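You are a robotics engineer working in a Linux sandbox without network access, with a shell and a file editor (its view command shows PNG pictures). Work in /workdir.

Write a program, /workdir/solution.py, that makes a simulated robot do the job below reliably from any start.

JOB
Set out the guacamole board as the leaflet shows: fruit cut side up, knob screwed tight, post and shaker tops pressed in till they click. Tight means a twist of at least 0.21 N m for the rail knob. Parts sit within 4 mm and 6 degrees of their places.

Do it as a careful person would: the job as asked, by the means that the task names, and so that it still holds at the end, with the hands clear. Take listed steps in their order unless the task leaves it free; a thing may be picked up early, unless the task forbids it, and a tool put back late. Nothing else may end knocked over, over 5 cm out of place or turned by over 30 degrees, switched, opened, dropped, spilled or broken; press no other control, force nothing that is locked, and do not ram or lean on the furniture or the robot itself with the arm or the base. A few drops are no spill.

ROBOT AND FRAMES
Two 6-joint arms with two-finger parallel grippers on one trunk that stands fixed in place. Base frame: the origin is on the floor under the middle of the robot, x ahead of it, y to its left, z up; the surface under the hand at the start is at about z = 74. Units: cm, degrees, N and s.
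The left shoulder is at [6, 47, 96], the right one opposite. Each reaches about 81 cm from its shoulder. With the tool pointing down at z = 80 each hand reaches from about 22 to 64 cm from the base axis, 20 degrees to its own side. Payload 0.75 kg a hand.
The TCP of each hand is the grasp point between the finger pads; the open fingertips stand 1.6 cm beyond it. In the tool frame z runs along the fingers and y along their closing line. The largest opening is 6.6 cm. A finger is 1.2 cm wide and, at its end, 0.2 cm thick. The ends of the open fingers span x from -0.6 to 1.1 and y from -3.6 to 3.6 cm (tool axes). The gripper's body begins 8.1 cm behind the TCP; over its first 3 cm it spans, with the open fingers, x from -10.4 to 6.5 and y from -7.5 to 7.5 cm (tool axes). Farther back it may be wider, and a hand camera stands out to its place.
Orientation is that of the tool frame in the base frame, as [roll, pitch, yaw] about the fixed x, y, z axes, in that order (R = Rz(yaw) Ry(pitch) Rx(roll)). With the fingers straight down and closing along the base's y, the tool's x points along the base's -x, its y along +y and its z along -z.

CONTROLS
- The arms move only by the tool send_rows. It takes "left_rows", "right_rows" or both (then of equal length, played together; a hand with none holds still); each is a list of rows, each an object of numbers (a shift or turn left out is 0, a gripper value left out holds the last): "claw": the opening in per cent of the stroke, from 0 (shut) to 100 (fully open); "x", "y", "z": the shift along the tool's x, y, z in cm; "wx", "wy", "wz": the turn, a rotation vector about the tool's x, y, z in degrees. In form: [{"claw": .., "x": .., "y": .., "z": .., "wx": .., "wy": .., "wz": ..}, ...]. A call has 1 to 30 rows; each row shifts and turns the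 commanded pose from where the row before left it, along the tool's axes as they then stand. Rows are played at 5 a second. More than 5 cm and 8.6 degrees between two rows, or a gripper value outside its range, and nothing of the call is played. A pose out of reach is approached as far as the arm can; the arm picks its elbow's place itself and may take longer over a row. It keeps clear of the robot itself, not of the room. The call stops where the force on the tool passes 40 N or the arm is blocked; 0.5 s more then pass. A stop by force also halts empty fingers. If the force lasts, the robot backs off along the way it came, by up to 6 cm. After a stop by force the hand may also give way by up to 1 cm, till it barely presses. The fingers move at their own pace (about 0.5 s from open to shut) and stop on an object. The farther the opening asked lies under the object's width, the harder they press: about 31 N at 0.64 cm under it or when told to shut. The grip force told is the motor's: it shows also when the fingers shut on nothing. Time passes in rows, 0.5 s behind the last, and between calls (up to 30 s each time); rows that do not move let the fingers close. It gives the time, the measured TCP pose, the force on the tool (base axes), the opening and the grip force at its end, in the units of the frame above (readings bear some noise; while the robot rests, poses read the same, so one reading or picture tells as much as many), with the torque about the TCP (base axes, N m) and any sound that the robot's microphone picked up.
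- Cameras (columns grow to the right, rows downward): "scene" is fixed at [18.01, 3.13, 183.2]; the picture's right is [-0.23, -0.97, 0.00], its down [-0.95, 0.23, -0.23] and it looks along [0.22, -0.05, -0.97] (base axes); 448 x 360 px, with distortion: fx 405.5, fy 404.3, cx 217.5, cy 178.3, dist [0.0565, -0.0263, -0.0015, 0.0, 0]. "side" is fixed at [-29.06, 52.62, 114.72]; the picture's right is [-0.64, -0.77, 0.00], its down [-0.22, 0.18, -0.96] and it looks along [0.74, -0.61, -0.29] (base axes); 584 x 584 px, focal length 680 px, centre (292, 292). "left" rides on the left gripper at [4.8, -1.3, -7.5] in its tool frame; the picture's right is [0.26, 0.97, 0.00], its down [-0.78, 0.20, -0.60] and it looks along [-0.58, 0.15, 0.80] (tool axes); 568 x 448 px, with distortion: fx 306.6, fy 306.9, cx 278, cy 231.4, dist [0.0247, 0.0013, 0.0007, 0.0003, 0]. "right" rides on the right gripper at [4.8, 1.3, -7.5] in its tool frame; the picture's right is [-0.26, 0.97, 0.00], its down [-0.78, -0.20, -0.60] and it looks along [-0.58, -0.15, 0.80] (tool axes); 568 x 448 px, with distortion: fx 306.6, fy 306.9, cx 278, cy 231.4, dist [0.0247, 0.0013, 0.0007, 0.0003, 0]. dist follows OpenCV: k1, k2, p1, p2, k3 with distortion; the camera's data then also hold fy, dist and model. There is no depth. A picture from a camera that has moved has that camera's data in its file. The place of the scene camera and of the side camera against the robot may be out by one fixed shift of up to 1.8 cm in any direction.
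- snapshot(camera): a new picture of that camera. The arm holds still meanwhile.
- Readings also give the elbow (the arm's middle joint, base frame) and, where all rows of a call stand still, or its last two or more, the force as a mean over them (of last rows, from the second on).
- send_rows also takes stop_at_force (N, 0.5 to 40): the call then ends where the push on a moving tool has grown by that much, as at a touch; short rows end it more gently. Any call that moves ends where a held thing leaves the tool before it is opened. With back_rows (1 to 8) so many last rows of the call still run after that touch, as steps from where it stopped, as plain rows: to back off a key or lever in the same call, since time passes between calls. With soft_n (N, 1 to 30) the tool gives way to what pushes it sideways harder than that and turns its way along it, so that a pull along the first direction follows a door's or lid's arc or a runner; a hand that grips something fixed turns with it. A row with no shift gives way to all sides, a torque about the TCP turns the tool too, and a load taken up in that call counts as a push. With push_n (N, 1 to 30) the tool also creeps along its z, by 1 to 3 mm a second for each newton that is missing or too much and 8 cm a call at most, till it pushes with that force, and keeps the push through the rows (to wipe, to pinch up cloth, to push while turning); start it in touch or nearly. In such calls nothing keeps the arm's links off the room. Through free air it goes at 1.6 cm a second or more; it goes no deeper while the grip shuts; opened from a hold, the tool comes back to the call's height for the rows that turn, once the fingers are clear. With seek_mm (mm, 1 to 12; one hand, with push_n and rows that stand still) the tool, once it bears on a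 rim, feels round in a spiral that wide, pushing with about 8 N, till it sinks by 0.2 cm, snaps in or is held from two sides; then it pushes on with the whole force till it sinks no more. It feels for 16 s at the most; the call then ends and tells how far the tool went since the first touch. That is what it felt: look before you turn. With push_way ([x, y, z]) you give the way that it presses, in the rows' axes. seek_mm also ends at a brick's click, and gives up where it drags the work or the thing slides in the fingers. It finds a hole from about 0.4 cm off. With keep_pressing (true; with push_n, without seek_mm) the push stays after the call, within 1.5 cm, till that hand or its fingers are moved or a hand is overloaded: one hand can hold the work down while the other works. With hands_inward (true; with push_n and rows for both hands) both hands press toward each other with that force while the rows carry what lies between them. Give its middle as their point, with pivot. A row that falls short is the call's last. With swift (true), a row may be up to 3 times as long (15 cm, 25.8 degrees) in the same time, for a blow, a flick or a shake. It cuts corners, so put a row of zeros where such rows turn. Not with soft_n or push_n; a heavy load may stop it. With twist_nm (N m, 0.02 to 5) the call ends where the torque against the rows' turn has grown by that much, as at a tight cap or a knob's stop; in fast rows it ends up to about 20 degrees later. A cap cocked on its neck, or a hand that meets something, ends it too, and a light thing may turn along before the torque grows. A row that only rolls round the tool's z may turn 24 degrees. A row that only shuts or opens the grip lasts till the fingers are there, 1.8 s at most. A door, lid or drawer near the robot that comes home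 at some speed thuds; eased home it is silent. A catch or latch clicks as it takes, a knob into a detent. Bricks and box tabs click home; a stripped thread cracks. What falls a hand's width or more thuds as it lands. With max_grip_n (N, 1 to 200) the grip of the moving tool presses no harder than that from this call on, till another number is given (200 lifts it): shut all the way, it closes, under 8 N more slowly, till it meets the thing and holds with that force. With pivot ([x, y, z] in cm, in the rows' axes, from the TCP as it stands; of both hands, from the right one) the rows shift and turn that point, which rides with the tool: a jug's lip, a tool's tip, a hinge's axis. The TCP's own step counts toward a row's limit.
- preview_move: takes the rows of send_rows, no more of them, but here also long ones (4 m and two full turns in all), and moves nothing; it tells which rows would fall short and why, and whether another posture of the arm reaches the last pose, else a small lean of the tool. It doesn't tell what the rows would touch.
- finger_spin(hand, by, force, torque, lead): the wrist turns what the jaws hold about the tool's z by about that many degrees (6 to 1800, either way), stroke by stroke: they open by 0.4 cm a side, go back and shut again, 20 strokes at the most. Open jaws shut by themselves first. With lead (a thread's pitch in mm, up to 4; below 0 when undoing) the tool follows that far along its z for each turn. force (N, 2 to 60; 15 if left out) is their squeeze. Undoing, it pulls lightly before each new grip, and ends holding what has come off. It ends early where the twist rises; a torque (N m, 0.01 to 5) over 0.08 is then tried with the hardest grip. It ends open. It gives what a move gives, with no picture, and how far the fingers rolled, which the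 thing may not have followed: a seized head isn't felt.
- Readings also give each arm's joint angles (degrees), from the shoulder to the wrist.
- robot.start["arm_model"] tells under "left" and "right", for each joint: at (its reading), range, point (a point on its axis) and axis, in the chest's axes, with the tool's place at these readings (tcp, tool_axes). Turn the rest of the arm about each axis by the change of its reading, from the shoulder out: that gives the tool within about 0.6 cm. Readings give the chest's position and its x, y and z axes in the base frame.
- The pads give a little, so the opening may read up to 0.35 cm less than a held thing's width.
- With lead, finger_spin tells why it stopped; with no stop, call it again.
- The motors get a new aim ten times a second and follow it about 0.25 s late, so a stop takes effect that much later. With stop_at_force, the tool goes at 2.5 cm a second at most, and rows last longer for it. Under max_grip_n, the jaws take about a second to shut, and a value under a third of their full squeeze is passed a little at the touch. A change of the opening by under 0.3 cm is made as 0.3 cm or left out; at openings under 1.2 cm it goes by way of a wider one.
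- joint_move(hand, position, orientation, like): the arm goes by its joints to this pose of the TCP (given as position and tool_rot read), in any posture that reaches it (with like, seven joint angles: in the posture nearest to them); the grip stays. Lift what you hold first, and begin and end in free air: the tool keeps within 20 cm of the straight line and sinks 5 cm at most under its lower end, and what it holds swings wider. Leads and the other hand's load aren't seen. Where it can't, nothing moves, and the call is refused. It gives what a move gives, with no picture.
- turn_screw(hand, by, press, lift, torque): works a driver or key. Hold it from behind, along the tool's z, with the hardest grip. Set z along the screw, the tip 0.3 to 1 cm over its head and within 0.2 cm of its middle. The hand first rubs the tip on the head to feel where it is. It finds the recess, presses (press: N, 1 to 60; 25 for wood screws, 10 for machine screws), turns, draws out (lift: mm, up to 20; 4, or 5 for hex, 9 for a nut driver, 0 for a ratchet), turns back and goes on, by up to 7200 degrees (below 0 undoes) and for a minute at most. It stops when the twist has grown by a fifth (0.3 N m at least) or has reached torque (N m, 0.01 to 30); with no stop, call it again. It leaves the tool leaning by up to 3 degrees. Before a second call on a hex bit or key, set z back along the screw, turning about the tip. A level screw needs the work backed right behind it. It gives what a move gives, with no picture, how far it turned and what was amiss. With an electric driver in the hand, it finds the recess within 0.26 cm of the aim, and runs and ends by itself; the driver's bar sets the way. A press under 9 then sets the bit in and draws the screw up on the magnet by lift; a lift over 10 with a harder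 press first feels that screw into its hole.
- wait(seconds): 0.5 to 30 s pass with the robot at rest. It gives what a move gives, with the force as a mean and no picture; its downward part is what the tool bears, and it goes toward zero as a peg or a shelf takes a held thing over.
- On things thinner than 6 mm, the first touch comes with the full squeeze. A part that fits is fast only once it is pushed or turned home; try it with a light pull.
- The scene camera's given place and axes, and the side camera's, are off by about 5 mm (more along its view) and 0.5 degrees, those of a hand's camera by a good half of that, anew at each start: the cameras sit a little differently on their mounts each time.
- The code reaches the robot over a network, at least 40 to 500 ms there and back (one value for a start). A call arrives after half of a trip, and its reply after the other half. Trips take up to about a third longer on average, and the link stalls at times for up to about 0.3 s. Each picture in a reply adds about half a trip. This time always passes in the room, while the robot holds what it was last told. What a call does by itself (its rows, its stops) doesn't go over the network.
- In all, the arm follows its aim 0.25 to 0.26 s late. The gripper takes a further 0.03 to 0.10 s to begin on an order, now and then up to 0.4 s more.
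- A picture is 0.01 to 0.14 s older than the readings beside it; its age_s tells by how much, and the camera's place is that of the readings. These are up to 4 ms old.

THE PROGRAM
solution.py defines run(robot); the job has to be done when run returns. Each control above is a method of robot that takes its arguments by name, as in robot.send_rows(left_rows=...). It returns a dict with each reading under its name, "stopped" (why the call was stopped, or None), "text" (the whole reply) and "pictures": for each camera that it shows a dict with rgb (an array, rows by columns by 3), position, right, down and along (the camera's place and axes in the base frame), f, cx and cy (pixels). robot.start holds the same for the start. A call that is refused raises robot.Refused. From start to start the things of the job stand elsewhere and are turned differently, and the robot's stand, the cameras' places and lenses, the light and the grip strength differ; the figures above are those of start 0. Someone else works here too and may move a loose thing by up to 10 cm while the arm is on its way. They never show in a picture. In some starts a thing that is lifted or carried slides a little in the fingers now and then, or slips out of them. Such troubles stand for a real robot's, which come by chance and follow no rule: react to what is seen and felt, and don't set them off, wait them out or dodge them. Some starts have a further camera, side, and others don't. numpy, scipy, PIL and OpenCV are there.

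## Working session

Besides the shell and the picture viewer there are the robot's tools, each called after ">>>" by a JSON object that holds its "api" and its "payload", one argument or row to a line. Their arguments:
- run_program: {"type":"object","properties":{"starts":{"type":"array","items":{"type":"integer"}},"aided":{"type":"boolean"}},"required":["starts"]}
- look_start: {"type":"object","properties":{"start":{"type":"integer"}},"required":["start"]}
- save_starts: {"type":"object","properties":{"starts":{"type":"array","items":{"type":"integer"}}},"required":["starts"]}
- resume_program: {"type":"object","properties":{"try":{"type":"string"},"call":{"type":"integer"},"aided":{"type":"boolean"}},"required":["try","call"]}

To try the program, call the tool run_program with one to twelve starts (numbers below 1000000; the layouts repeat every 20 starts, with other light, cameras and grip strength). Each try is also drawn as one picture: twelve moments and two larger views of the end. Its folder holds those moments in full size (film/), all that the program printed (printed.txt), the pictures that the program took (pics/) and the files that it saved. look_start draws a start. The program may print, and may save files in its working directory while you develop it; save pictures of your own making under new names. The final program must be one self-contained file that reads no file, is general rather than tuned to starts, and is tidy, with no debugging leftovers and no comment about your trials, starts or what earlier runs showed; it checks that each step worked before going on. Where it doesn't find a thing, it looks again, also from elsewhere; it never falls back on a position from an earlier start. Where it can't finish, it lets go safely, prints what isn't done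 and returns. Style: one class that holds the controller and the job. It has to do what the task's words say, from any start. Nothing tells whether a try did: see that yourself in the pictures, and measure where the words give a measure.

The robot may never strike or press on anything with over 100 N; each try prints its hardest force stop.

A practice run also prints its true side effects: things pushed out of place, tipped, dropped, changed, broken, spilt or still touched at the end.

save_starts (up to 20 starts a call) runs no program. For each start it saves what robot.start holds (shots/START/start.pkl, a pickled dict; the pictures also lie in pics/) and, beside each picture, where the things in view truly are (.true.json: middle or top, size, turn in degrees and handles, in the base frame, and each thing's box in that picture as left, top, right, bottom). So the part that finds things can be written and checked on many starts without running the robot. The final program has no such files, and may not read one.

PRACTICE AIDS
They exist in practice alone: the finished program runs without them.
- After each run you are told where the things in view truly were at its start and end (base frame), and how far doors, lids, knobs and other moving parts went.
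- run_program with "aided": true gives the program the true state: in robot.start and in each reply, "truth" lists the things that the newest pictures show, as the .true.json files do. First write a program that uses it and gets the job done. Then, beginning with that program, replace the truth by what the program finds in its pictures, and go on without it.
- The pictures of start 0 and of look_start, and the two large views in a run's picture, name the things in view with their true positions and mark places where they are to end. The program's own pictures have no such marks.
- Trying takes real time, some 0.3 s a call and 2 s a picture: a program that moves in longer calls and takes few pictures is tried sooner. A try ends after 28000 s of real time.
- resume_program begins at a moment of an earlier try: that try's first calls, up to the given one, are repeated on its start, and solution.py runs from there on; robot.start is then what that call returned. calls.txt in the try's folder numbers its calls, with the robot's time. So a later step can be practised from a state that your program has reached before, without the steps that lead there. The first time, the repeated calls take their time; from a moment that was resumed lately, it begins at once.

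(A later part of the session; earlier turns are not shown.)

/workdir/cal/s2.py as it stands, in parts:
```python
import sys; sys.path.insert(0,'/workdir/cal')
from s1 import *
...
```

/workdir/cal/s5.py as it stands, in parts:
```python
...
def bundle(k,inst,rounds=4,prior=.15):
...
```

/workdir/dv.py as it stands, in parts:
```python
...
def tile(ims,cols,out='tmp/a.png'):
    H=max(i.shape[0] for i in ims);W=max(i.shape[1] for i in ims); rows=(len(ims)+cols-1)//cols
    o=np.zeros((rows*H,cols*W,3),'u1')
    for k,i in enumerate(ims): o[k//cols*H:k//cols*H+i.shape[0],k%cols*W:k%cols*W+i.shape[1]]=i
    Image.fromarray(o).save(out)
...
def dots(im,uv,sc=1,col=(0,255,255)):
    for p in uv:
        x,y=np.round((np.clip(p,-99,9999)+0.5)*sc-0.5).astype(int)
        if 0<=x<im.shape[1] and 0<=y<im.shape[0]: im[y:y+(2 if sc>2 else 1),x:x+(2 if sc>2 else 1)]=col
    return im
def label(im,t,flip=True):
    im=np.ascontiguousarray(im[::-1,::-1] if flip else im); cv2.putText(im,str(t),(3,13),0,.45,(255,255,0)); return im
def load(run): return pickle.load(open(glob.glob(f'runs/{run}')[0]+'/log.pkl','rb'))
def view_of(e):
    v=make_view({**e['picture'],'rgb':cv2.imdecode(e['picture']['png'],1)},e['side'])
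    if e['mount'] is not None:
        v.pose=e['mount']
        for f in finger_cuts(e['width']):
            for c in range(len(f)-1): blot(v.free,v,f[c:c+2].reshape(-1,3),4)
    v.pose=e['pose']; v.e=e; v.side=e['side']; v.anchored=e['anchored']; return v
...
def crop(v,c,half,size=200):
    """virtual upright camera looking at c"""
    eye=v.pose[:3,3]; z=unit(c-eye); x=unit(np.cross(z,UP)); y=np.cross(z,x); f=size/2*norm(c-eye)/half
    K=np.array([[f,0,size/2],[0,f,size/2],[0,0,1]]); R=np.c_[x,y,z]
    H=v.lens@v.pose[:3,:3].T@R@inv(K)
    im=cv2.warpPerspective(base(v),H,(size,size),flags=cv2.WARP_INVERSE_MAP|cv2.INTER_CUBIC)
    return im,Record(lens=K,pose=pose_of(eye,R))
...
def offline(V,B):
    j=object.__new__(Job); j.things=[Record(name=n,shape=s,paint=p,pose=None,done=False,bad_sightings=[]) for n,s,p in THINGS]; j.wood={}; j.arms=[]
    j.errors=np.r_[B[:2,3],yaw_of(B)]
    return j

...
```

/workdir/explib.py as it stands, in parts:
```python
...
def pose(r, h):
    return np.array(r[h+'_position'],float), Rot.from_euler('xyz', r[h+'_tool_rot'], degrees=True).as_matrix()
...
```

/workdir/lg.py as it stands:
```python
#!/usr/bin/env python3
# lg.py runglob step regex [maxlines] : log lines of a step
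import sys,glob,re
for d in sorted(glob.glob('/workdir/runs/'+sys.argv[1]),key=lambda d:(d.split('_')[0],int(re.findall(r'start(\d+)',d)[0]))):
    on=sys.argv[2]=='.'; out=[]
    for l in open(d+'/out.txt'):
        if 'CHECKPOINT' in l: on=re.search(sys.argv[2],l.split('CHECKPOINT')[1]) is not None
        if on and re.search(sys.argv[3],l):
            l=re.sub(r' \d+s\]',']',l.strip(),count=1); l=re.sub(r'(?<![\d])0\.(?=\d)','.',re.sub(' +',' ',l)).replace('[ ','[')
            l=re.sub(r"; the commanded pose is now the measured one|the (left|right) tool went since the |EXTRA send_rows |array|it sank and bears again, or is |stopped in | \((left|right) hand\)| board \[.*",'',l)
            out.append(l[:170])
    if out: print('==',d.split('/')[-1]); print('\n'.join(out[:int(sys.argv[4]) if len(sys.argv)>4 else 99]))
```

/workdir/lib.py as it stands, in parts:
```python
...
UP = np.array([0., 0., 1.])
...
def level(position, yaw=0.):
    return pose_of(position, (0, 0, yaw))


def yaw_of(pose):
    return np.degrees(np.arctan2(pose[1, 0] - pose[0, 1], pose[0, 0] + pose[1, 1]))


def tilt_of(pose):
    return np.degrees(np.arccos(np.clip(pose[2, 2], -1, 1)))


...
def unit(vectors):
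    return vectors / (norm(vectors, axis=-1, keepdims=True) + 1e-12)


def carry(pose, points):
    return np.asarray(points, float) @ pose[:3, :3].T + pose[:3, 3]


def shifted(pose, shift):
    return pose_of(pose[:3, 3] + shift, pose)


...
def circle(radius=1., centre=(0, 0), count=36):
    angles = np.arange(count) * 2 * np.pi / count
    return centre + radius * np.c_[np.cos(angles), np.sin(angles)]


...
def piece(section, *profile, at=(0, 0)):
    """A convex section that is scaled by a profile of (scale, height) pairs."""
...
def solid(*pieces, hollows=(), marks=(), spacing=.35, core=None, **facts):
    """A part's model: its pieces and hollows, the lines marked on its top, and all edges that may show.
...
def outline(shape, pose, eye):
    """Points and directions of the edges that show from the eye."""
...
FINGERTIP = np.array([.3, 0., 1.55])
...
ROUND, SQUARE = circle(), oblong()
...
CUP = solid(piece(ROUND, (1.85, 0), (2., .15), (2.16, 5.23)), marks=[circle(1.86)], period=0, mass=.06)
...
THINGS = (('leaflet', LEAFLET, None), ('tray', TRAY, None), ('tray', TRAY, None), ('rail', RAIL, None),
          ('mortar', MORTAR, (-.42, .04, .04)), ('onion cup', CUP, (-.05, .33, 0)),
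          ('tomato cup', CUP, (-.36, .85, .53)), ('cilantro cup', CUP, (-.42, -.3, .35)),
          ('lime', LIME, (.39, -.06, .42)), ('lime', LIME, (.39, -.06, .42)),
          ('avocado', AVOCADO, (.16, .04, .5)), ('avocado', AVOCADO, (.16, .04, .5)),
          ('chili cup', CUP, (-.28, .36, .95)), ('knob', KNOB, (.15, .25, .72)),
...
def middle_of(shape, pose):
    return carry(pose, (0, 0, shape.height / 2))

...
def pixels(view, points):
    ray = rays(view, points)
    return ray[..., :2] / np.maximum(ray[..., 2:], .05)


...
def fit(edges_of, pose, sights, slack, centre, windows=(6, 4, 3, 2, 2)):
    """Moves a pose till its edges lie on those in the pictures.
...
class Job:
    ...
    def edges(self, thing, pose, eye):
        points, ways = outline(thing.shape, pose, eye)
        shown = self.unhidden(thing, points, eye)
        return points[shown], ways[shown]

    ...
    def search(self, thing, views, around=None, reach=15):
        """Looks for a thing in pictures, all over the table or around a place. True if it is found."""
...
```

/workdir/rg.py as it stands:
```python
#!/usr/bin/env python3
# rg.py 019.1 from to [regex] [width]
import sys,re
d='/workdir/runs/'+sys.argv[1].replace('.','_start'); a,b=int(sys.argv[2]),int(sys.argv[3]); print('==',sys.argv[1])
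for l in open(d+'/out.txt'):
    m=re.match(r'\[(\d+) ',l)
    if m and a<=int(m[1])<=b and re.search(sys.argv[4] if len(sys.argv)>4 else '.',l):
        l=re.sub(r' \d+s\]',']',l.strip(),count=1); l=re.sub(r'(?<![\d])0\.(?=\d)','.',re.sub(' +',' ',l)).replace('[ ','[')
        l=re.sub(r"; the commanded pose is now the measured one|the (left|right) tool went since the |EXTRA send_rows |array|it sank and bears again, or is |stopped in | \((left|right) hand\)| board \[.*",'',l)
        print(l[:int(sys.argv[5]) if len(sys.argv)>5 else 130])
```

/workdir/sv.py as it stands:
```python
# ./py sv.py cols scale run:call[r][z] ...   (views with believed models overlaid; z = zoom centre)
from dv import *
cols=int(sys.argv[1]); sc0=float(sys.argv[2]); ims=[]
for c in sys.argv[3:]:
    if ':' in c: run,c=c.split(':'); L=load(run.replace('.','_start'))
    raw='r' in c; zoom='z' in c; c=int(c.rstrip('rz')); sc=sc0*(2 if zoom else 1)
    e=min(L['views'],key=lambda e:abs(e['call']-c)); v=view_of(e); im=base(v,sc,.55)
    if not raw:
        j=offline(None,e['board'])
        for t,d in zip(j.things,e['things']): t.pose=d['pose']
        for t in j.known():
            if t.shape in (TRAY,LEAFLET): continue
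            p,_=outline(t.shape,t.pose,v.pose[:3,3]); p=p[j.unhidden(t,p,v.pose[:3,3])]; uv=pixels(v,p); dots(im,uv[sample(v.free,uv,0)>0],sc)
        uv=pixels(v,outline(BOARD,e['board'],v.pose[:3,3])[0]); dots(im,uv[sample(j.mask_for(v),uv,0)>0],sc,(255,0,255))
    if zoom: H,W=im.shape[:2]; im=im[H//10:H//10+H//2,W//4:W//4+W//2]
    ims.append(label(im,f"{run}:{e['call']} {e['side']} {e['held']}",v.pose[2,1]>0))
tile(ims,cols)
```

```bash
cd /workdir && ./rg.py 019.0 1206 1227 'travel|line up|grip|innov' 120; sed -n '1221,1226p' runs/019_start0/calls.txt | cut -c1-200; ./rg.py 019.9 1215 1226 'entered|down|seen \[|EXTRA|line up' 150; cat cal/s5.py
```

```text
== 019.0
[1207] travel right [42.54 -38.83 78.11] clear 83.30 rows 0 9 4 leeway 24.74
[1209] grip .63 .69 [.14 -.01 -.91 -.09 11.26 -.03]
[1209] line up [-.5 -.03 -2.53 1.08 -8.95 0. ]
[1211] grip .56 .70 [-.08 0. -.63 .68 4.04 -.2 ]
[1211] line up [-1.16 -.09 -2.38 .17 -.85 0. ]
[1214] grip .59 .72 [-.05 0. -.02 .59 2.3 -.27]
[1214] line up [-1.45 -.11 -2.58 -.16 -1.12 0. ]
[1216] grip .64 .74 [-.18 .01 -.43 .1 3.88 -.01]
[1216] line up [-1.5 -.29 -2.37 -.22 -.61 0. ]
[1223] travel right [37.51 -39.66 86.01] clear 83.94 rows 2 45 0 leeway -13.46
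[1226] travel right [49.01 -42.79 86.01] clear 80.38 rows 0 18 0 leeway 19.26
1221 2044.8 s send_rows
1222 2045.7 s joint_move
1223 2047.2 s send_rows
1224 2054.0 s send_rows
1225 2058.3 s send_rows
1226 2059.2 s joint_move
== 019.9
[1221] entered [-.06 -.14 .75 -1.72 1.33 .64]
[1222] {'first touch': [.48, 1.01, -.54], 'heard': 'snap', 'row 2': 'held from two sides'} ([.02, .02, .03], [-.5, -1.5, 3.8])
[1223] down [.43 .9 .21 -1.55 .5 -.06]
[1224] seen [.45 .86 .18 -1.85 .59 .58]
[1226] line up [-.45 -.83 -.18 2.08 -.71 -0. ]
from dv import *
import os
from scipy.spatial import cKDTree
lib._LOG.out=open(os.devnull,'w')
def pear(a,b,t,f): return egg(a,b,taper=t,fullness=f)
K={
'cup':(dict(r0=2.,r1=2.15,ri=1.87,h=5.2),lambda r0,r1,ri,h:solid(piece(ROUND,(r0-.15,0),(r0,.15),(r1,h)),marks=[circle(ri)])),
'pot':(dict(r0=1.65,r1=1.65,ri=1.38,h=4.2),lambda r0,r1,ri,h:solid(piece(ROUND,(r0-.1,0),(r0,.1),(r1,h)),marks=[circle(ri)])),
'pestle':(dict(a=1.2,b=1.36,c=1.23,d=1.02,e=.85,f=.72,g=.4,h=7),lambda a,b,c,d,e,f,g,h:solid(piece(ROUND,(.8,0),(a,.3),(b,.7),(c,2.5),(d,4.5),(e,6.5),(f,6.8),(g,h)))),
'knob':(dict(a=1.2,b=1.46,z0=2.05,z1=3.39,c=1.21,h=3.7),lambda a,b,z0,z1,c,h:solid(piece(ROUND,(a,0),(a,.3),(.7,.6)),piece(ROUND,(.7,.6),(.7,z0)),piece(ROUND,(b,z0),(b,z1),(c,h)),spacing=.25)),
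'top':(dict(a=1.72,b=1.72,z0=.7,z1=1.58,c=1.5,h=1.97),lambda a,b,z0,z1,c,h:solid(piece(ROUND,(1.35,0),(1.35,z0)),piece(ROUND,(a,z0),(b,z1),(c,h)))),
'lime':(dict(r=2.5,ri=2.1,m=2.23,h=2.7),lambda r,ri,m,h:solid(piece(ROUND,(1.1,0),(1.8,.65),(m,1.45),(r,h)),marks=[circle(ri)])),
'avocado':(dict(a=2.6,b=3.95,t=.27,f=.12,p=1.6,py=-1.03,h=2.7),lambda a,b,t,f,p,py,h:solid(piece(pear(a,b,t,f),(.42,0),(.72,.65),(.9,1.45),(1,h)),marks=[circle(p,(0,py),28)],spacing=.45)),
'mortar':(dict(a=2.38,z0=1.26,b=4.22,c=5.,r=5.22,r2=5.09,ri=4.31,f0=.59,f1=.79,f2=.79,f3=.79,h=5.8),lambda a,z0,b,c,r,r2,ri,f0,f1,f2,f3,h:solid(piece(circle(count=60),(a,z0),(b,2.33),(c,3.91),(r,h-.22),(r2,h)),*[piece(circle(count=16),(f0,0),(f1,.25),(f2,1.1),(f3,2.1),at=f) for f in FEET],marks=[circle(ri,count=60)],spacing=.45)),
'post':(dict(a=.8,b=1.2,c=.8,r=.36,z0=1,z1=3.2,z2=4.35,h=5.7),lambda a,b,c,r,z0,z1,z2,h:solid(piece(SQUARE,(a-.1,0),(a,.1),(a,z0)),piece(SQUARE,(b,z0),(b,z1)),piece(SQUARE,(c,z1),(c,z2-.15),(c-.15,z2)),piece(circle(count=16),(r,z2),(r,h-.1),(r-.09,h)),spacing=.25)),
'rail':(dict(a=2.9,b=14.,c=1.24,r=2.25,y1=4.7,y2=10.9,s=.82,h=1.2,z=0),lambda a,b,c,r,y1,y2,s,h,z:solid(piece(oblong(a,b,corner=c),(1,z),(1,h)),marks=[circle(r,(0,y)) for y in (y1,-y1,y2,-y2)]+[oblong(s,s)],spacing=.6)),
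}
def gather(runs):
    """views (in the board frame) of things that truly sit in their places"""
    D={k:[] for k in K}; J0=Job(Record(start=pickle.load(open('shots/0/start.pkl','rb'))))
    for d in runs:
        for e in load(d[5:])['views']:
            if not e['anchored'] or not e['truth']: continue
            j=offline(None,e['board']); v=None
            for t,x in zip(j.things,e['things']): t.pose=x['pose']
            b=[t for t in e['truth'] if t['name']=='guacamole board']
            if not b: continue
            B=level((*b[0]['centre'][:2],76.35),np.clip(yaw_of(e['board']),b[0]['yaw']+89.5,b[0]['yaw']+90.5))
            for t,t0 in zip(j.things,J0.things):
                if t.pose is None or t0.place is None: continue
                p=inv(e['board'])@t.pose; k=t.name.split()[-1]
                if norm((p-t0.place)[:3,3])>.8: continue
                C=[c for c in e['truth'] if t.name in c['name'] and (t.name!='rail' or c['name']=='cup rail') and norm(carry(inv(B),c['centre'])-middle_of(t.shape,t0.place))<.17 and c['tilt']<1]
                if not C and not (k=='top' and not e['held']): continue
                P=e['board']@level(t0.place[:3,3],yaw_of(p)-wrap(yaw_of(p),t.shape.period or 1)*(k!='rail'))
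                if norm(P[:3,3]-e['pose'][:3,3])>28: continue
                if v is None:
                    v=view_of(e); f=fit(lambda p,eye:outline(BOARD,p,eye),e['board'],[(v,j.mask_for(v))],[.3]*3+[1]*3,e['board'][:3,3],(4,3,2,2)); v.pose=e['board']@inv(f.pose)@v.pose; v.sup=f.support
                if v.sup>60 and visible(v,middle_of(t.shape,P),.3): D[k].append([P,v,j,t,f"{d[5:]}:{e['call']}"])
    return D
def bundle(k,inst,rounds=4,prior=.15):
    P,mk=K[k]; x0=np.array(list(P.values()),float); x=x0.copy(); slack=np.array([.05,.05,.03,.2,.2,1 if k in('rail','mortar','avocado','post') else .01])/5
    for it in range(rounds):
        S=mk(*x); H=np.eye(len(x))/prior**2*30; g=H@(x0-x); Q=[];C=[]; T0=cKDTree(S.points); D=[]
        for e in np.eye(len(x)):
            s=mk(*(x+.002*e)); dd,i=cKDTree(s.points).query(S.points); D.append((s.points[i]-S.points)*(dd<.02)[:,None]/.002)
        D=np.array(D)
        for pose,v,j,t,_ in inst:
            keep,t.shape=t.shape,S; c=middle_of(S,pose); ed=lambda p,e:j.edges(t,p,e)
            f=fit(ed,pose,[(v,v.free)],slack,c,(5,3,2)); Q.append(f.quality)
            pts,ways=ed(f.pose,v.pose[:3,3]); at,n=trace(v,pts,ways); m=sample(v.free,at,0)>0; pts,at,n=pts[m],at[m],n[m]; o,d=nearest_edges(v,at,n,4 if it<2 else 2.5)
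            pull=np.c_[n,-(n*at).sum(1)]@v.lens@v.pose[:3,:3].T/rays(v,pts)[:,2:]; A=np.c_[pull,np.radians(np.cross(pts-c,pull))]
            J=(D[:,T0.query(carry(inv(f.pose),pts))[1]]*(pull@f.pose[:3,:3])).sum(2).T; w=d/(1+(o/1.5)**2)**2
            AA=inv(A.T*w@A+np.diag(1/slack**2)); B=A.T*w@J; H+=J.T*w@J-B.T@AA@B; g+=J.T*w@o-B.T@AA@(A.T*w@o-f.change/slack**2)
            if it==rounds-1:
                f=fit(ed,pose,[(v,v.free)],[.4]*3+[.1]*3,c,(5,3,2,2)); C.append(f.change[:3]@unit(v.pose[:3,3]-c))
            t.shape=keep
        x=x+np.linalg.solve(H,g)
    print(k,len(inst),dict(zip(P,x.round(2).tolist())),'q',np.percentile(Q,[0,50]),'toward',np.percentile(C,[16,50,84]))
    return mk(*x)
if __name__=='__main__':
    D=gather(glob.glob('runs/'+sys.argv[1])); ims=[]
    for k in sys.argv[2:] or K:
        if D[k]: S=bundle(k,D[k][::1+len(D[k])//80])
```

```bash
cd /workdir && time ./py cal/s5.py '019*' cup mortar knob rail
```

```text
bash:  6265 Killed                     ./py cal/s5.py '019*' cup mortar knob rail

real	9m15.688s
user	0m20.284s
sys	3m9.681s
```

```bash
cd /workdir && free -m | head -2 && cat py && sed -i 's/def gather(runs):/def gather(runs,keys=K,cap=9):/; s/        for e in load(d\[5:\])\[.views.\]:/        E=load(d[5:])["views"][:230]; n0={k:len(D[k]) for k in K}\n        for e in [E[i] for i in np.random.RandomState(0).permutation(len(E))]:/; s/if norm((p-t0.place)\[:3,3\])>.8: continue/if norm((p-t0.place)[:3,3])>.8 or k not in keys or len(D[k])-n0[k]>=cap: continue/; s/D=gather(glob.glob(.runs\/.+sys.argv\[1\]))/D=gather(glob.glob("runs\/"+sys.argv[1]),sys.argv[2:])/' cal/s5.py && (ulimit -v 3000000; time timeout 200 ./py cal/s5.py '019*' cup)
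```

```text
               total        used        free      shared  buff/cache   available
Mem:            3984         243        3841          13          47        3740
#!/bin/sh
cd /workdir; rm -f tmp/a.png; PYTHONPATH=/workdir:$PYTHONPATH exec python "$@"
cup 53 {'r0': 2.09, 'r1': 2.16, 'ri': 1.91, 'h': 5.18} q [0.15 0.62] toward [-0.01  0.06  0.25]
real	0m6.794s
user	0m6.560s
sys	0m0.596s
```

```bash
cd /workdir && cat > tmp/c1.py <<'EOF'
from dv import *
ims=[]
for run,calls,name in (('019_start1',(233,235,240),'onion cup'),('019_start1',(296,),'cilantro cup'),('019_start4',(274,),'tomato cup'),('019_start4',(280,),'tomato cup')):
    L=load(run)
    for c in calls:
        e=min(L['views'],key=lambda e:abs(e['call']-c)); v=view_of(e); P=[t for t in e['things'] if t['name']==name][0]['pose']
        im,vv=crop(v,middle_of(CUP,P),4.2,380); dots(im,pixels(vv,outline(CUP,P,v.pose[:3,3])[0])); ims.append(label(im,f'{run} {e["call"]}',False))
tile(ims,3)
EOF
./py tmp/c1.py
```

```text
(no output)
```

View /workdir/tmp/a.png

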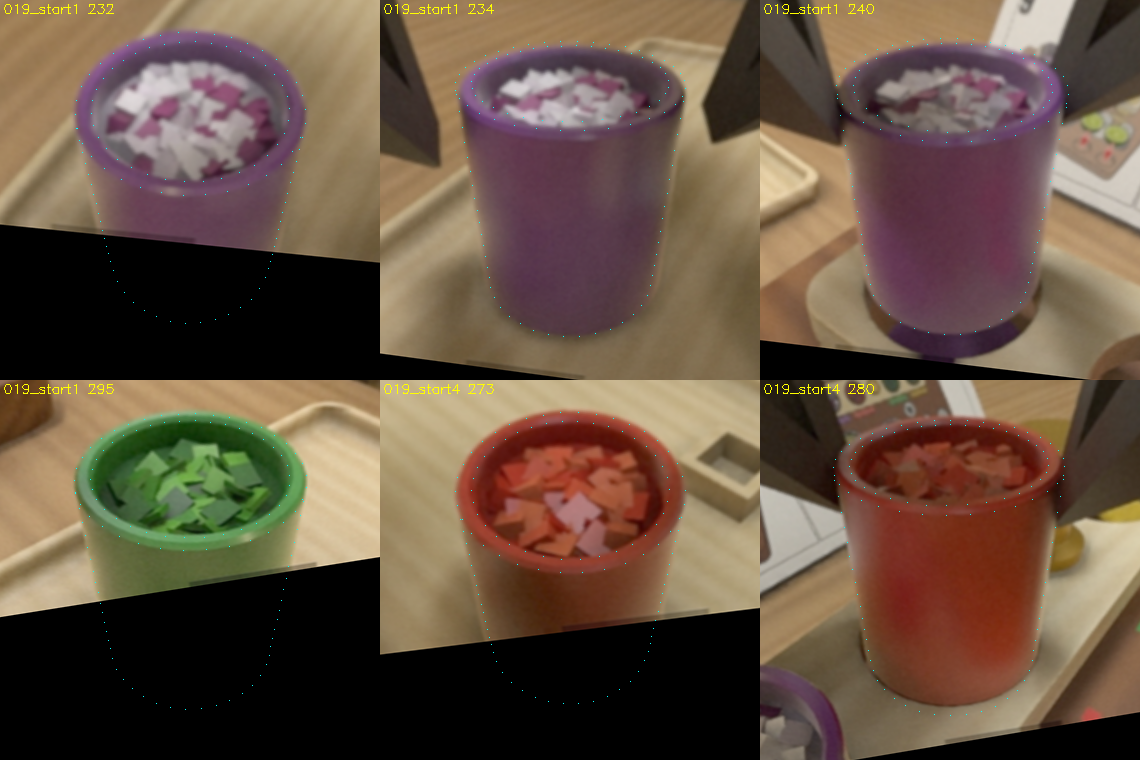

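```bash
cd /workdir && cat > cal/e1.py <<'EOF'
# believed - true middle of held things over the board: along the view, across, up
from dv import *
def true_board(e):
    b=[t for t in e['truth'] or [] if t['name']=='guacamole board']
    return level((*b[0]['centre'][:2],76.35),np.clip(yaw_of(e['board']),b[0]['yaw']+89.5,b[0]['yaw']+90.5)) if b else None
def held_of(e):
    T=[t for t in e['things'] if t['name']==e['held'] and t['pose'] is not None]
    return min(T,key=lambda t:norm(t['pose'][:3,3]-carry(e['pose']@inv(e['mount']),FINGERTIP)))
SH={n:s for n,s,_ in THINGS}
def err(e,P,cam=None,board=None):
    B=true_board(e); board=e['board'] if board is None else board; m=carry(B@inv(board),middle_of(SH[e['held']],P))
    C=[t for t in e['truth'] if e['held'] in t['name'] and (e['held']!='rail' or t['name']=='cup rail')]
    if not C: return None
    t=min(C,key=lambda t:norm(t['centre']-m)); a=unit((m-e['pose'][:3,3])*(1,1,0))
    return np.r_[np.c_[a,np.cross(UP,a),UP].T@(m-t['centre']),tilt_of(P)-t['tilt']]
def usable(e):
    if not e['held'] or not e['anchored'] or true_board(e) is None: return False
    t=held_of(e); p=inv(e['board']@t['place'])@t['pose']
    return norm(p[:2,3])<1.5 and p[2,3]>t['entries'][-1] and not ('cup' in e['held'] and any(x['name']=='cup rail' and x['tilt']>0 for x in e['truth']))
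if __name__=='__main__':
    R={}
    for d in sorted(glob.glob('runs/'+sys.argv[1])):
        n={}
        for e in load(d[5:])['views']:
            if usable(e) and n.get(e['held'],0)<2 and (x:=err(e,held_of(e)['pose'])) is not None:
                n[e['held']]=n.get(e['held'],0)+1; R.setdefault(e['held'],[]).append(x)
    for k,v in R.items(): v=np.array(v); print(f'{k:13}',len(v),'mean',v.mean(0),'sd',v.std(0),'max',abs(v).max(0))
EOF
./py cal/e1.py '019*'
```

```text
post          10 mean [-0.01  0.   -0.   -0.02] sd [0.06 0.04 0.05 0.42] max [0.11 0.07 0.08 0.63]
rail          18 mean [ 0.01  0.03 -0.02  0.09] sd [0.05 0.05 0.04 0.43] max [0.1  0.12 0.07 1.19]
knob          9 mean [-0.03 -0.01  0.    0.66] sd [0.05 0.05 0.04 0.43] max [0.12 0.09 0.07 1.54]
onion cup     17 mean [-0.24  0.01  0.12  0.67] sd [0.2  0.07 0.1  0.88] max [0.53 0.18 0.26 2.31]
tomato cup    16 mean [-0.26 -0.05  0.03  1.14] sd [0.16 0.07 0.1  3.3 ] max [ 0.59  0.18  0.25 10.65]
cilantro cup  15 mean [-0.41 -0.    0.06 -0.02] sd [0.18 0.09 0.09 1.16] max [0.71 0.19 0.27 2.79]
chili cup     9 mean [-0.27  0.04  0.11  0.4 ] sd [0.09 0.1  0.11 1.25] max [0.46 0.24 0.34 2.33]
pestle        9 mean [-0.02  0.03  0.02  0.03] sd [0.03 0.06 0.03 0.55] max [0.05 0.17 0.07 1.33]
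salt pot      11 mean [ 0.04 -0.05  0.03  0.12] sd [0.04 0.08 0.05 0.3 ] max [0.11 0.19 0.12 0.46]
pepper pot    12 mean [ 0.07 -0.09  0.01  0.57] sd [0.06 0.12 0.05 0.7 ] max [0.17 0.27 0.1  2.22]
mortar        11 mean [-0.24 -0.01  0.09 -0.6 ] sd [0.12 0.1  0.09 1.09] max [0.51 0.17 0.2  2.54]
lime          16 mean [ 0.09 -0.   -0.07  0.39] sd [0.15 0.07 0.16 2.14] max [0.46 0.12 0.4  6.71]
avocado       15 mean [ 0.11  0.04 -0.19  0.53] sd [0.09 0.09 0.08 1.6 ] max [0.33 0.17 0.31 2.9 ]
```

```bash
cd /workdir && cat > cal/s6.py <<'EOF'
import sys; sys.path.insert(0,'/workdir/cal')
from s5 import *
from e1 import *
import s5
def gather_held(runs,key,cap=2):
    out=[]
    for d in runs:
        n={}
        for e in load(d[5:])['views']:
            if e['held'] and e['held'].endswith(key) and usable(e) and n.get(e['held'],0)<cap:
                t0=held_of(e); x=err(e,t0['pose'])
                if x is None: continue
                n[e['held']]=n.get(e['held'],0)+1
                j=offline(None,e['board'])
                for t,y in zip(j.things,e['things']):
                    t.pose=y['pose']
                    if y is t0: th=t
                m=middle_of(th.shape,th.pose); a=unit((m-e['pose'][:3,3])*(1,1,0))
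                out.append([shifted(th.pose,-np.c_[a,np.cross(UP,a),UP]@x[:3]),view_of(e),j,th,f"{d[5:]}:{e['call']}"])
    return out
def check(S,inst):
    X=[]
    for P,v,j,t,_ in inst:
        keep,t.shape=t.shape,S; tool=v.pose@inv(v.e['mount']); c=carry(tool,FINGERTIP)
        f=fit(lambda p,e:j.edges(t,p,e),t.pose,[(v,v.free)],[.2,.2,.2,4,4,2],c,(12,9,6,4,3,2,2))
        f=fit(lambda p,e:j.edges(t,p,e),f.pose,[(v,v.free)],[.2,.2,.2,4,4,2],c,(12,9,6,4,3,2,2)); t.shape=keep
        X.append(np.r_[err(v.e,f.pose),f.quality])
    X=np.array(X); print(len(X),'mean',X.mean(0),'sd',X.std(0),'max',abs(X).max(0)); return X
if __name__=='__main__':
    for k in sys.argv[2:]:
        inst=gather_held(glob.glob('runs/'+sys.argv[1]),k,2 if k=='cup' else 4)[:60]
        S=bundle(k,inst,6,slack=np.array([.02,.02,.02,2,2,2 if k in('mortar','avocado') else .01])); check(inst[0][3].shape,inst); check(S,inst)
EOF
sed -i 's/def bundle(k,inst,rounds=4,prior=.15):/def bundle(k,inst,rounds=4,prior=.15,slack=None):/; s/x=x0.copy(); slack=np.array/x=x0.copy(); slack=slack if slack is not None else np.array/' cal/s5.py; (ulimit -v 3000000; timeout 400 ./py cal/s6.py '01[89]*' cup mortar lime avocado pot)
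```

```text
cup 57 {'r0': 2.1, 'r1': 2.15, 'ri': 1.93, 'h': 5.15} q [0.37 0.66] toward [-0.05  0.09  0.19]
57 mean [-0.3  -0.01  0.09  0.54  0.68] sd [0.19 0.08 0.11 2.01 0.07] max [ 0.75  0.23  0.35 10.66  0.8 ]
57 mean [-0.13 -0.01  0.09  0.38  0.76] sd [0.13 0.09 0.08 1.76 0.07] max [ 0.48  0.21  0.28 10.44  0.87]
mortar 16 {'a': 2.38, 'z0': 1.26, 'b': 4.24, 'c': 5.0, 'r': 5.33, 'r2': 5.19, 'ri': 4.4, 'f0': 0.63, 'f1': 0.81, 'f2': 0.79, 'f3': 0.79, 'h': 5.88} q [0.32 0.5 ] toward [0.   0.1  0.13]
16 mean [-0.3   0.01  0.12 -0.41  0.59] sd [0.14 0.14 0.09 1.09 0.05] max [0.54 0.26 0.24 2.78 0.7 ]
16 mean [-0.13  0.03  0.02 -0.5   0.67] sd [0.07 0.05 0.08 0.66 0.04] max [0.29 0.16 0.13 1.7  0.73]
lime 35 {'r': 2.49, 'ri': 2.07, 'm': 2.22, 'h': 2.79} q [0.39 0.76] toward [-0.11  0.03  0.13]
35 mean [ 0.11  0.01 -0.09  0.74  0.74] sd [0.16 0.07 0.18 3.35 0.04] max [ 0.41  0.19  0.38 10.28  0.82]
35 mean [ 0.13  0.01 -0.11  1.54  0.72] sd [0.2  0.07 0.21 3.33 0.1 ] max [ 0.51  0.15  0.54 14.19  0.88]
avocado 32 {'a': 2.54, 'b': 3.93, 't': 0.22, 'f': 0.11, 'p': 1.61, 'py': -1.0, 'h': 2.69} q [0.46 0.75] toward [-0.17 -0.08  0.03]
32 mean [ 0.15  0.03 -0.22  0.38  0.72] sd [0.1  0.1  0.1  2.15 0.03] max [0.34 0.27 0.51 4.27 0.78]
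32 mean [ 0.12  0.03 -0.17  0.71  0.75] sd [0.12 0.11 0.1  2.14 0.04] max [0.36 0.24 0.42 5.74 0.86]
pot 35 {'r0': 1.69, 'r1': 1.67, 'ri': 1.38, 'h': 4.26} q [0.36 0.67] toward [-0.09  0.04  0.13]
35 mean [-0.01 -0.05  0.18  0.37  0.74] sd [0.16 0.1  0.45 1.58 0.1 ] max [0.56 0.27 1.77 6.69 0.86]
35 mean [-0.05 -0.05  0.21  0.69  0.73] sd [0.16 0.09 0.48 1.62 0.08] max [0.61 0.27 1.82 8.28 0.84]
```

```bash
cd /workdir && cat > cal/s7.py <<'EOF'
import sys; sys.path.insert(0,'/workdir/cal')
from s6 import *
def rim(r,h,c): return [(r-c+c*np.cos(a),h-c+c*np.sin(a)) for a in np.radians([0,30,60,90])]
K['cup']=(dict(r0=2.13,r1=2.15,ri=1.93,h=5.2,c=.14,b=.15),lambda r0,r1,ri,h,c,b:solid(piece(ROUND,(r0-b,0),(r0,b),*rim(r1,h,c)),marks=[circle(ri)]))
inst=gather_held(glob.glob('runs/019*'),'cup')[:60]
S=bundle('cup',inst,6,slack=np.array([.02,.02,.02,2,2,.01])); check(S,inst)
for p in [(2.15,2.15,1.93,5.2,.14,.15),(2.17,2.17,1.95,5.2,.14,.15),(2.15,2.15,1.93,5.2,.08,.15)]:
    print(p); X=check(K['cup'][1](*p),inst)
print('nomark'); check(solid(piece(ROUND,(2,0),(2.15,.15),*rim(2.15,5.2,.14))),inst)
print('sharp'); check(solid(piece(ROUND,(2,0),(2.15,.15),(2.15,5.17)),marks=[circle(1.93)]),inst)
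ims=[]; S=K['cup'][1](2.15,2.15,1.93,5.2,.14,.15)
for i in np.argsort(-norm(X[:,:3],axis=1))[[0,2,4,6,8,30]]:
    P,v,j,t,n=inst[i]; im,vv=crop(v,middle_of(CUP,P),4.2,380); dots(im,pixels(vv,outline(S,P,v.pose[:3,3])[0])); ims.append(label(im,f'{n} {X[i][:4]}',False))
tile(ims,3)
EOF
(ulimit -v 3000000; time timeout 400 ./py cal/s7.py)
```

```text
cup 57 {'r0': 2.17, 'r1': 2.19, 'ri': 1.97, 'h': 5.19, 'c': 0.12, 'b': 0.21} q [0.52 0.74] toward [-0.12 -0.02  0.09]
57 mean [-0.04 -0.01  0.02  0.66  0.8 ] sd [0.13 0.08 0.1  1.38 0.06] max [0.42 0.22 0.4  8.34 0.89]
(2.15, 2.15, 1.93, 5.2, 0.14, 0.15)
57 mean [-0.06 -0.01  0.05  0.55  0.79] sd [0.13 0.08 0.1  1.43 0.05] max [0.41 0.21 0.41 8.53 0.89]
(2.17, 2.17, 1.95, 5.2, 0.14, 0.15)
57 mean [-0.01 -0.01  0.02  0.62  0.79] sd [0.14 0.09 0.1  1.49 0.06] max [0.43 0.2  0.38 8.67 0.88]
(2.15, 2.15, 1.93, 5.2, 0.08, 0.15)
57 mean [-0.05 -0.01  0.03  0.48  0.79] sd [0.14 0.09 0.09 1.43 0.06] max [0.4  0.21 0.4  8.64 0.88]
nomark
57 mean [-0.05 -0.01  0.05  1.2   0.81] sd [0.14 0.09 0.1  1.63 0.06] max [0.42 0.23 0.27 8.66 0.92]
sharp
57 mean [-0.04 -0.01  0.05  0.44  0.78] sd [0.13 0.09 0.08 1.69 0.07] max [ 0.41  0.21  0.29 10.69  0.89]
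real	0m18.051s
user	0m18.052s
sys	0m0.352s
```

View /workdir/tmp/a.png

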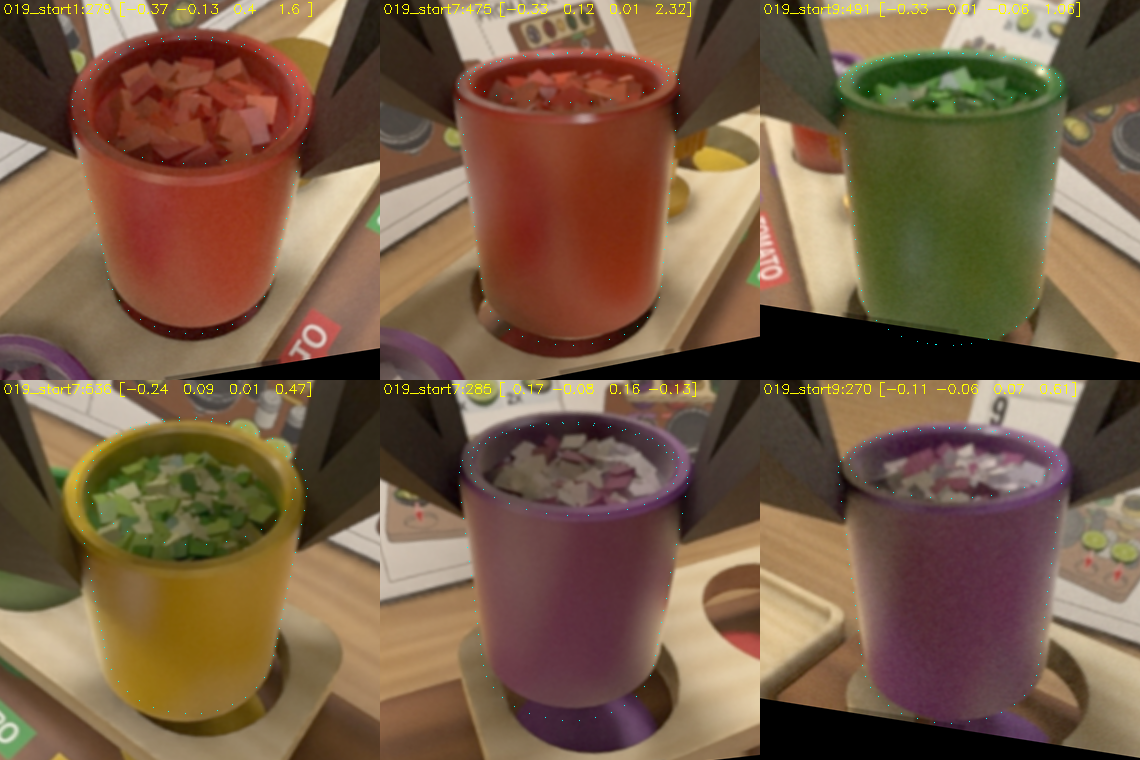

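```bash
cd /workdir && cat > kn.py <<'EOF'
import sys,glob,re
for d in sorted(glob.glob('/workdir/runs/'+sys.argv[1]),key=lambda d:int(d.split('start')[1])):
    on=False; s=''; last=None
    for l in open(d+'/out.txt'):
        if 'STROKE' in l: on=True; s+=' '.join(l.split()[3:])+': '
        if on and 'DONE' in l: s+=l.split('DONE knob')[-1].strip(); break
        if not on: continue
        if m:=re.search(r'turned (\d+) (\w+) (\S+) .* \[(.*?)\] \[',l):
            if m[1]!='16' or m[2]=='True': s+=f'<{"F" if m[1]=="200" else "l"}{"!" if m[2]=="True" else ""}{float(m[3]):.0f} t{m[4].split()[-1]}>'
        if m:=re.search(r'TRUTH rail knob.*yaw (\S+)',l):
            y=float(m[1])
            if last is not None: s+=f'{(last-y+60)%360-60:.0f} '
            last=y
    print(d.split('/')[-1],s)
EOF
python kn.py '019*'; ./lg.py '019*t[07]' mortar 'LEG|entered|seen \[|SET|TRUTH|TROUBLE|DONE|EXTRA|STOPPED|closed' 22 | cut -c1-130
```

```text
019_start0 right 100 lean 35.00: 98 100 101 98 99 101 98 100 100 100 100 99 100 99 101 100 98 100 100 100 100 <l!85 t0.05>84 <F!2 t0.03>4 <F!1 t0.0>1 0 True
019_start1 right 120 lean 35.00: 120 121 120 119 121 120 119 121 119 121 121 119 121 121 122 121 122 <l!119 t0.04>121 <F!8 t-0.01>8 <F!4 t0.06>3 0 True
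019_start2 right 70 lean 50.00: 69 70 69 70 69 69 70 71 68 69 72 69 69 71 69 69 72 67 69 70 69 68 70 70 69 71 69 68 70 72 67 <l!40 t0.0>22 <F!10 t0.0>5 <F!13 t0.03>1 0 True
019_start4 right 110 lean 35.00: 109 110 109 108 110 110 107 110 109 109 111 108 110 110 108 111 110 108 110 <l!93 t0.0>92 <F!11 t0.0>10 <F!1 t-0.03>1 0 True
019_start5 right 100 lean 30.00: 102 100 101 101 99 101 100 100 100 100 100 101 101 100 100 100 101 101 100 100 100 <l!66 t0.03>64 <F!18 t0.07>11 <F!17 t0.1>0 0 True
019_start7 right 80 lean 50.00: 77 81 80 79 82 81 76 83 81 78 82 81 80 80 81 80 80 81 79 80 81 79 80 82 79 80 <l!80 t0.18>81 <F!29 t0.04>16 <F!9 t0.05>8 0 True
019_start9 right 100 lean 35.00: 98 100 102 98 100 101 99 100 101 99 100 101 98 99 100 100 99 99 101 99 100 <l!82 t0.0>81 <F!25 t-0.01>5 <F!3 t0.03>1 0 True
019_start11 right 110 lean 35.00: 110 109 111 112 110 110 110 110 110 112 109 109 112 109 109 111 110 109 111 <l!93 t0.07>79 <F!10 t-0.01>8 <F!16 t-0.03>4 0 True
019_start12 right 100 lean 45.00: 97 98 101 101 98 101 100 99 100 100 100 100 100 99 100 101 100 99 102 99 100 <l!75 t0.03>76 <F!22 t-0.02>7 <F!33 t0.1>8 0 True
019_start14 right 90 lean 40.00: 90 92 91 92 90 92 91 91 91 91 90 91 90 91 90 89 91 89 91 90 90 90 90 <l!90 t0.03>88 <F!7 t0.03>7 <F!8 t0.0>3 0 True
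== 019_start0
[907] TRUTH stone mortar [5.77 39.36 .95] foot -2.75 yaw -53.00 tilt 6
[907] LEG mortar left True lean 29.02 [.5 1.18]
[913] closed 1.11 30.70 [-.28 .07 -.47 .34 1.44 -.02]
[925] entered [-.31 -.32 .98 -1.79 1.95 2.4 ]
[926] {'first touch': [.19, -.29, -.21]} ([-.05, -.28, .03], [-.6, -1.0, 4.4])
[928] seen [.09 -.16 1.21 .38 -.16 5.13]
[928] TRUTH stone mortar [-2.3 -.06 2.95] foot -.05 yaw 238.00 tilt 1
[939] entered [.12 -.26 1.07 -.04 .54 .44]
[940] {'first touch': [.19, -.15, -.02]} ([-.01, -.02, -.12], [1.1, -3.2, .5])
[942] seen [.52 -.33 .98 .16 -.29 -1.16]
[942] TRUTH stone mortar [-2.2 .14 2.95] foot -.05 yaw 236.00 tilt 1
[947] entered [-.01 -.12 1.01 -.15 .68 .56]
[948] {'first touch': [-.12, -.08, .0]} ([.01, .03, -.08], [2.0, -4.9, 4.5])
[950] seen [.01 -.01 1.06 .13 .48 .73]
[950] TRUTH stone mortar [-2.61 .43 2.95] foot -.05 yaw 237.00 tilt 0
[960] entered [-.04 -.23 1.12 .26 1.14 1.73]
[961] {'first touch': [.21, -.28, -.02]} ([.09, -.13, .18], [-6.5, 5.6, 4.9])
[963] seen [.56 -.51 1.19 .73 -.99 .01]
[963] TRUTH stone mortar [-2.09 -.25 2.95] foot -.05 yaw 234.00 tilt 1
[964] TROUBLE the mortar did not go in
[966] {'row 8': 'the arm was blocked'} ([-.12, .16, .0], [-4.3, 3.4, -5.3])
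[966] STOPPED row 8: the arm was blocked
== 019_start7
[565] TRUTH stone mortar [4.45 40.64 1.05] foot -1.85 yaw 11.00 tilt 0
[565] LEG mortar left True lean 24.21 [.79 1. ]
[571] closed 1.28 32.70 [.02 -.08 .03 .28 -.27 -.15]
[577] entered [.02 -.04 1.18 -.25 .28 .37]
[578] {'first touch': [-.16, .05, -.01]} ([.0, -.07, .0], [1.5, -1.9, 1.7])
[580] seen [-.21 -.03 1.17 -.8 .49 .8 ]
[580] TRUTH stone mortar [-3.1 .07 2.95] foot -.05 yaw 5.00 tilt 1
[584] entered [.08 -.11 1.19 -.42 .63 2. ]
[585] {'first touch': [.04, -.14, .01]} ([.06, .23, .03], [-4.0, 4.3, 6.7])
[587] seen [.29 -.24 1.12 -.41 .71 5.3 ]
[587] TRUTH stone mortar [-2.6 -.12 2.95] foot -.05 yaw 10.00 tilt 0
[596] entered [.24 -.12 1.21 -.39 -.21 1.21]
[597] {'first touch': [-.08, -.03, -.02]} ([-.14, -.06, .12], [4.2, -5.0, 3.1])
[599] seen [.11 -.2 1.16 -1.21 .19 2.38]
[599] TRUTH stone mortar [-2.8 -.02 2.95] foot -.05 yaw 7.00 tilt 1
[606] entered [.14 -.11 1.2 -.32 .58 1.34]
[607] {'first touch': [-.14, .13, -.02]} ([.01, -.14, .1], [.6, 1.4, 1.6])
[609] seen [.04 -0. 1.15 -.96 .24 1.92]
[609] TRUTH stone mortar [-2.9 .07 2.95] foot -.05 yaw 7.00 tilt 1
[610] TROUBLE the mortar did not go in
[626] TRUTH stone mortar [4.35 40.64 1.05] foot -1.85 yaw 12.00 tilt 0
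[626] LEG mortar left True lean 24.21 [1. .88]
```

```bash
cd /workdir && ./rg.py 019.7 556 584 'view|innov|line up|glance b' 100; ./rg.py 019.0 900 930 'view|innov|line up|glance b' 100; ./py sv.py 2 1 019.7:573 580 019.0:915 928
```

```text
== 019.7
[558] innov [-.05 .11 -.02 -.03 -.65 .15]
[558] view right True q .77 seen .26 sup 168.63 False
[561] glance board .84 [.06 .08 -0. 0. 0. -.13]
[563] view left False q .00 seen .00 sup .00 False
[565] innov [2.54 -.67 -2.32 -3.78 -2.19 -4.86]
[565] view left True q .57 seen .45 sup 182.30 False
[567] view left False q .00 seen .00 sup .00 False
[569] view left False q .00 seen .00 sup .00 False
[573] view left False q .34 seen .16 sup 41.11 False
[573] line up [.87 -.12 .3 -1.7 -2.04 .49]
[575] view left False q .36 seen .15 sup 38.97 False
[575] line up [.2 -.19 .31 -.53 -.18 .12]
[580] view left False q .38 seen .14 sup 37.95 False
[582] view left False q .39 seen .13 sup 37.67 False
[582] line up [.34 -.23 .46 -.01 -.91 -1.19]
== 019.0
[901] innov [-.02 -0. .06 0. .03 -.12]
[901] view left True q .64 seen .21 sup 131.04 False
[905] view left False q .00 seen .00 sup .00 False
[907] innov [-1.26 -.82 -1.49 -4.09 -3.45 -2.05]
[907] view left True q .70 seen .63 sup 241.13 False
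[909] view left False q .00 seen .00 sup .00 False
[911] view left False q .00 seen .00 sup .00 False
[915] view left False q .22 seen .14 sup 22.83 False
[915] line up [.5 -.31 .45 .05 -2.1 -3.15]
[917] view left False q .23 seen .11 sup 18.67 False
[917] line up [.14 -.18 .61 -.12 .12 .88]
[928] view left False q .22 seen .15 sup 22.18 False
[930] view left False q .23 seen .16 sup 26.48 False
[930] line up [.09 .25 .1 .56 -1.05 -5.23]
```

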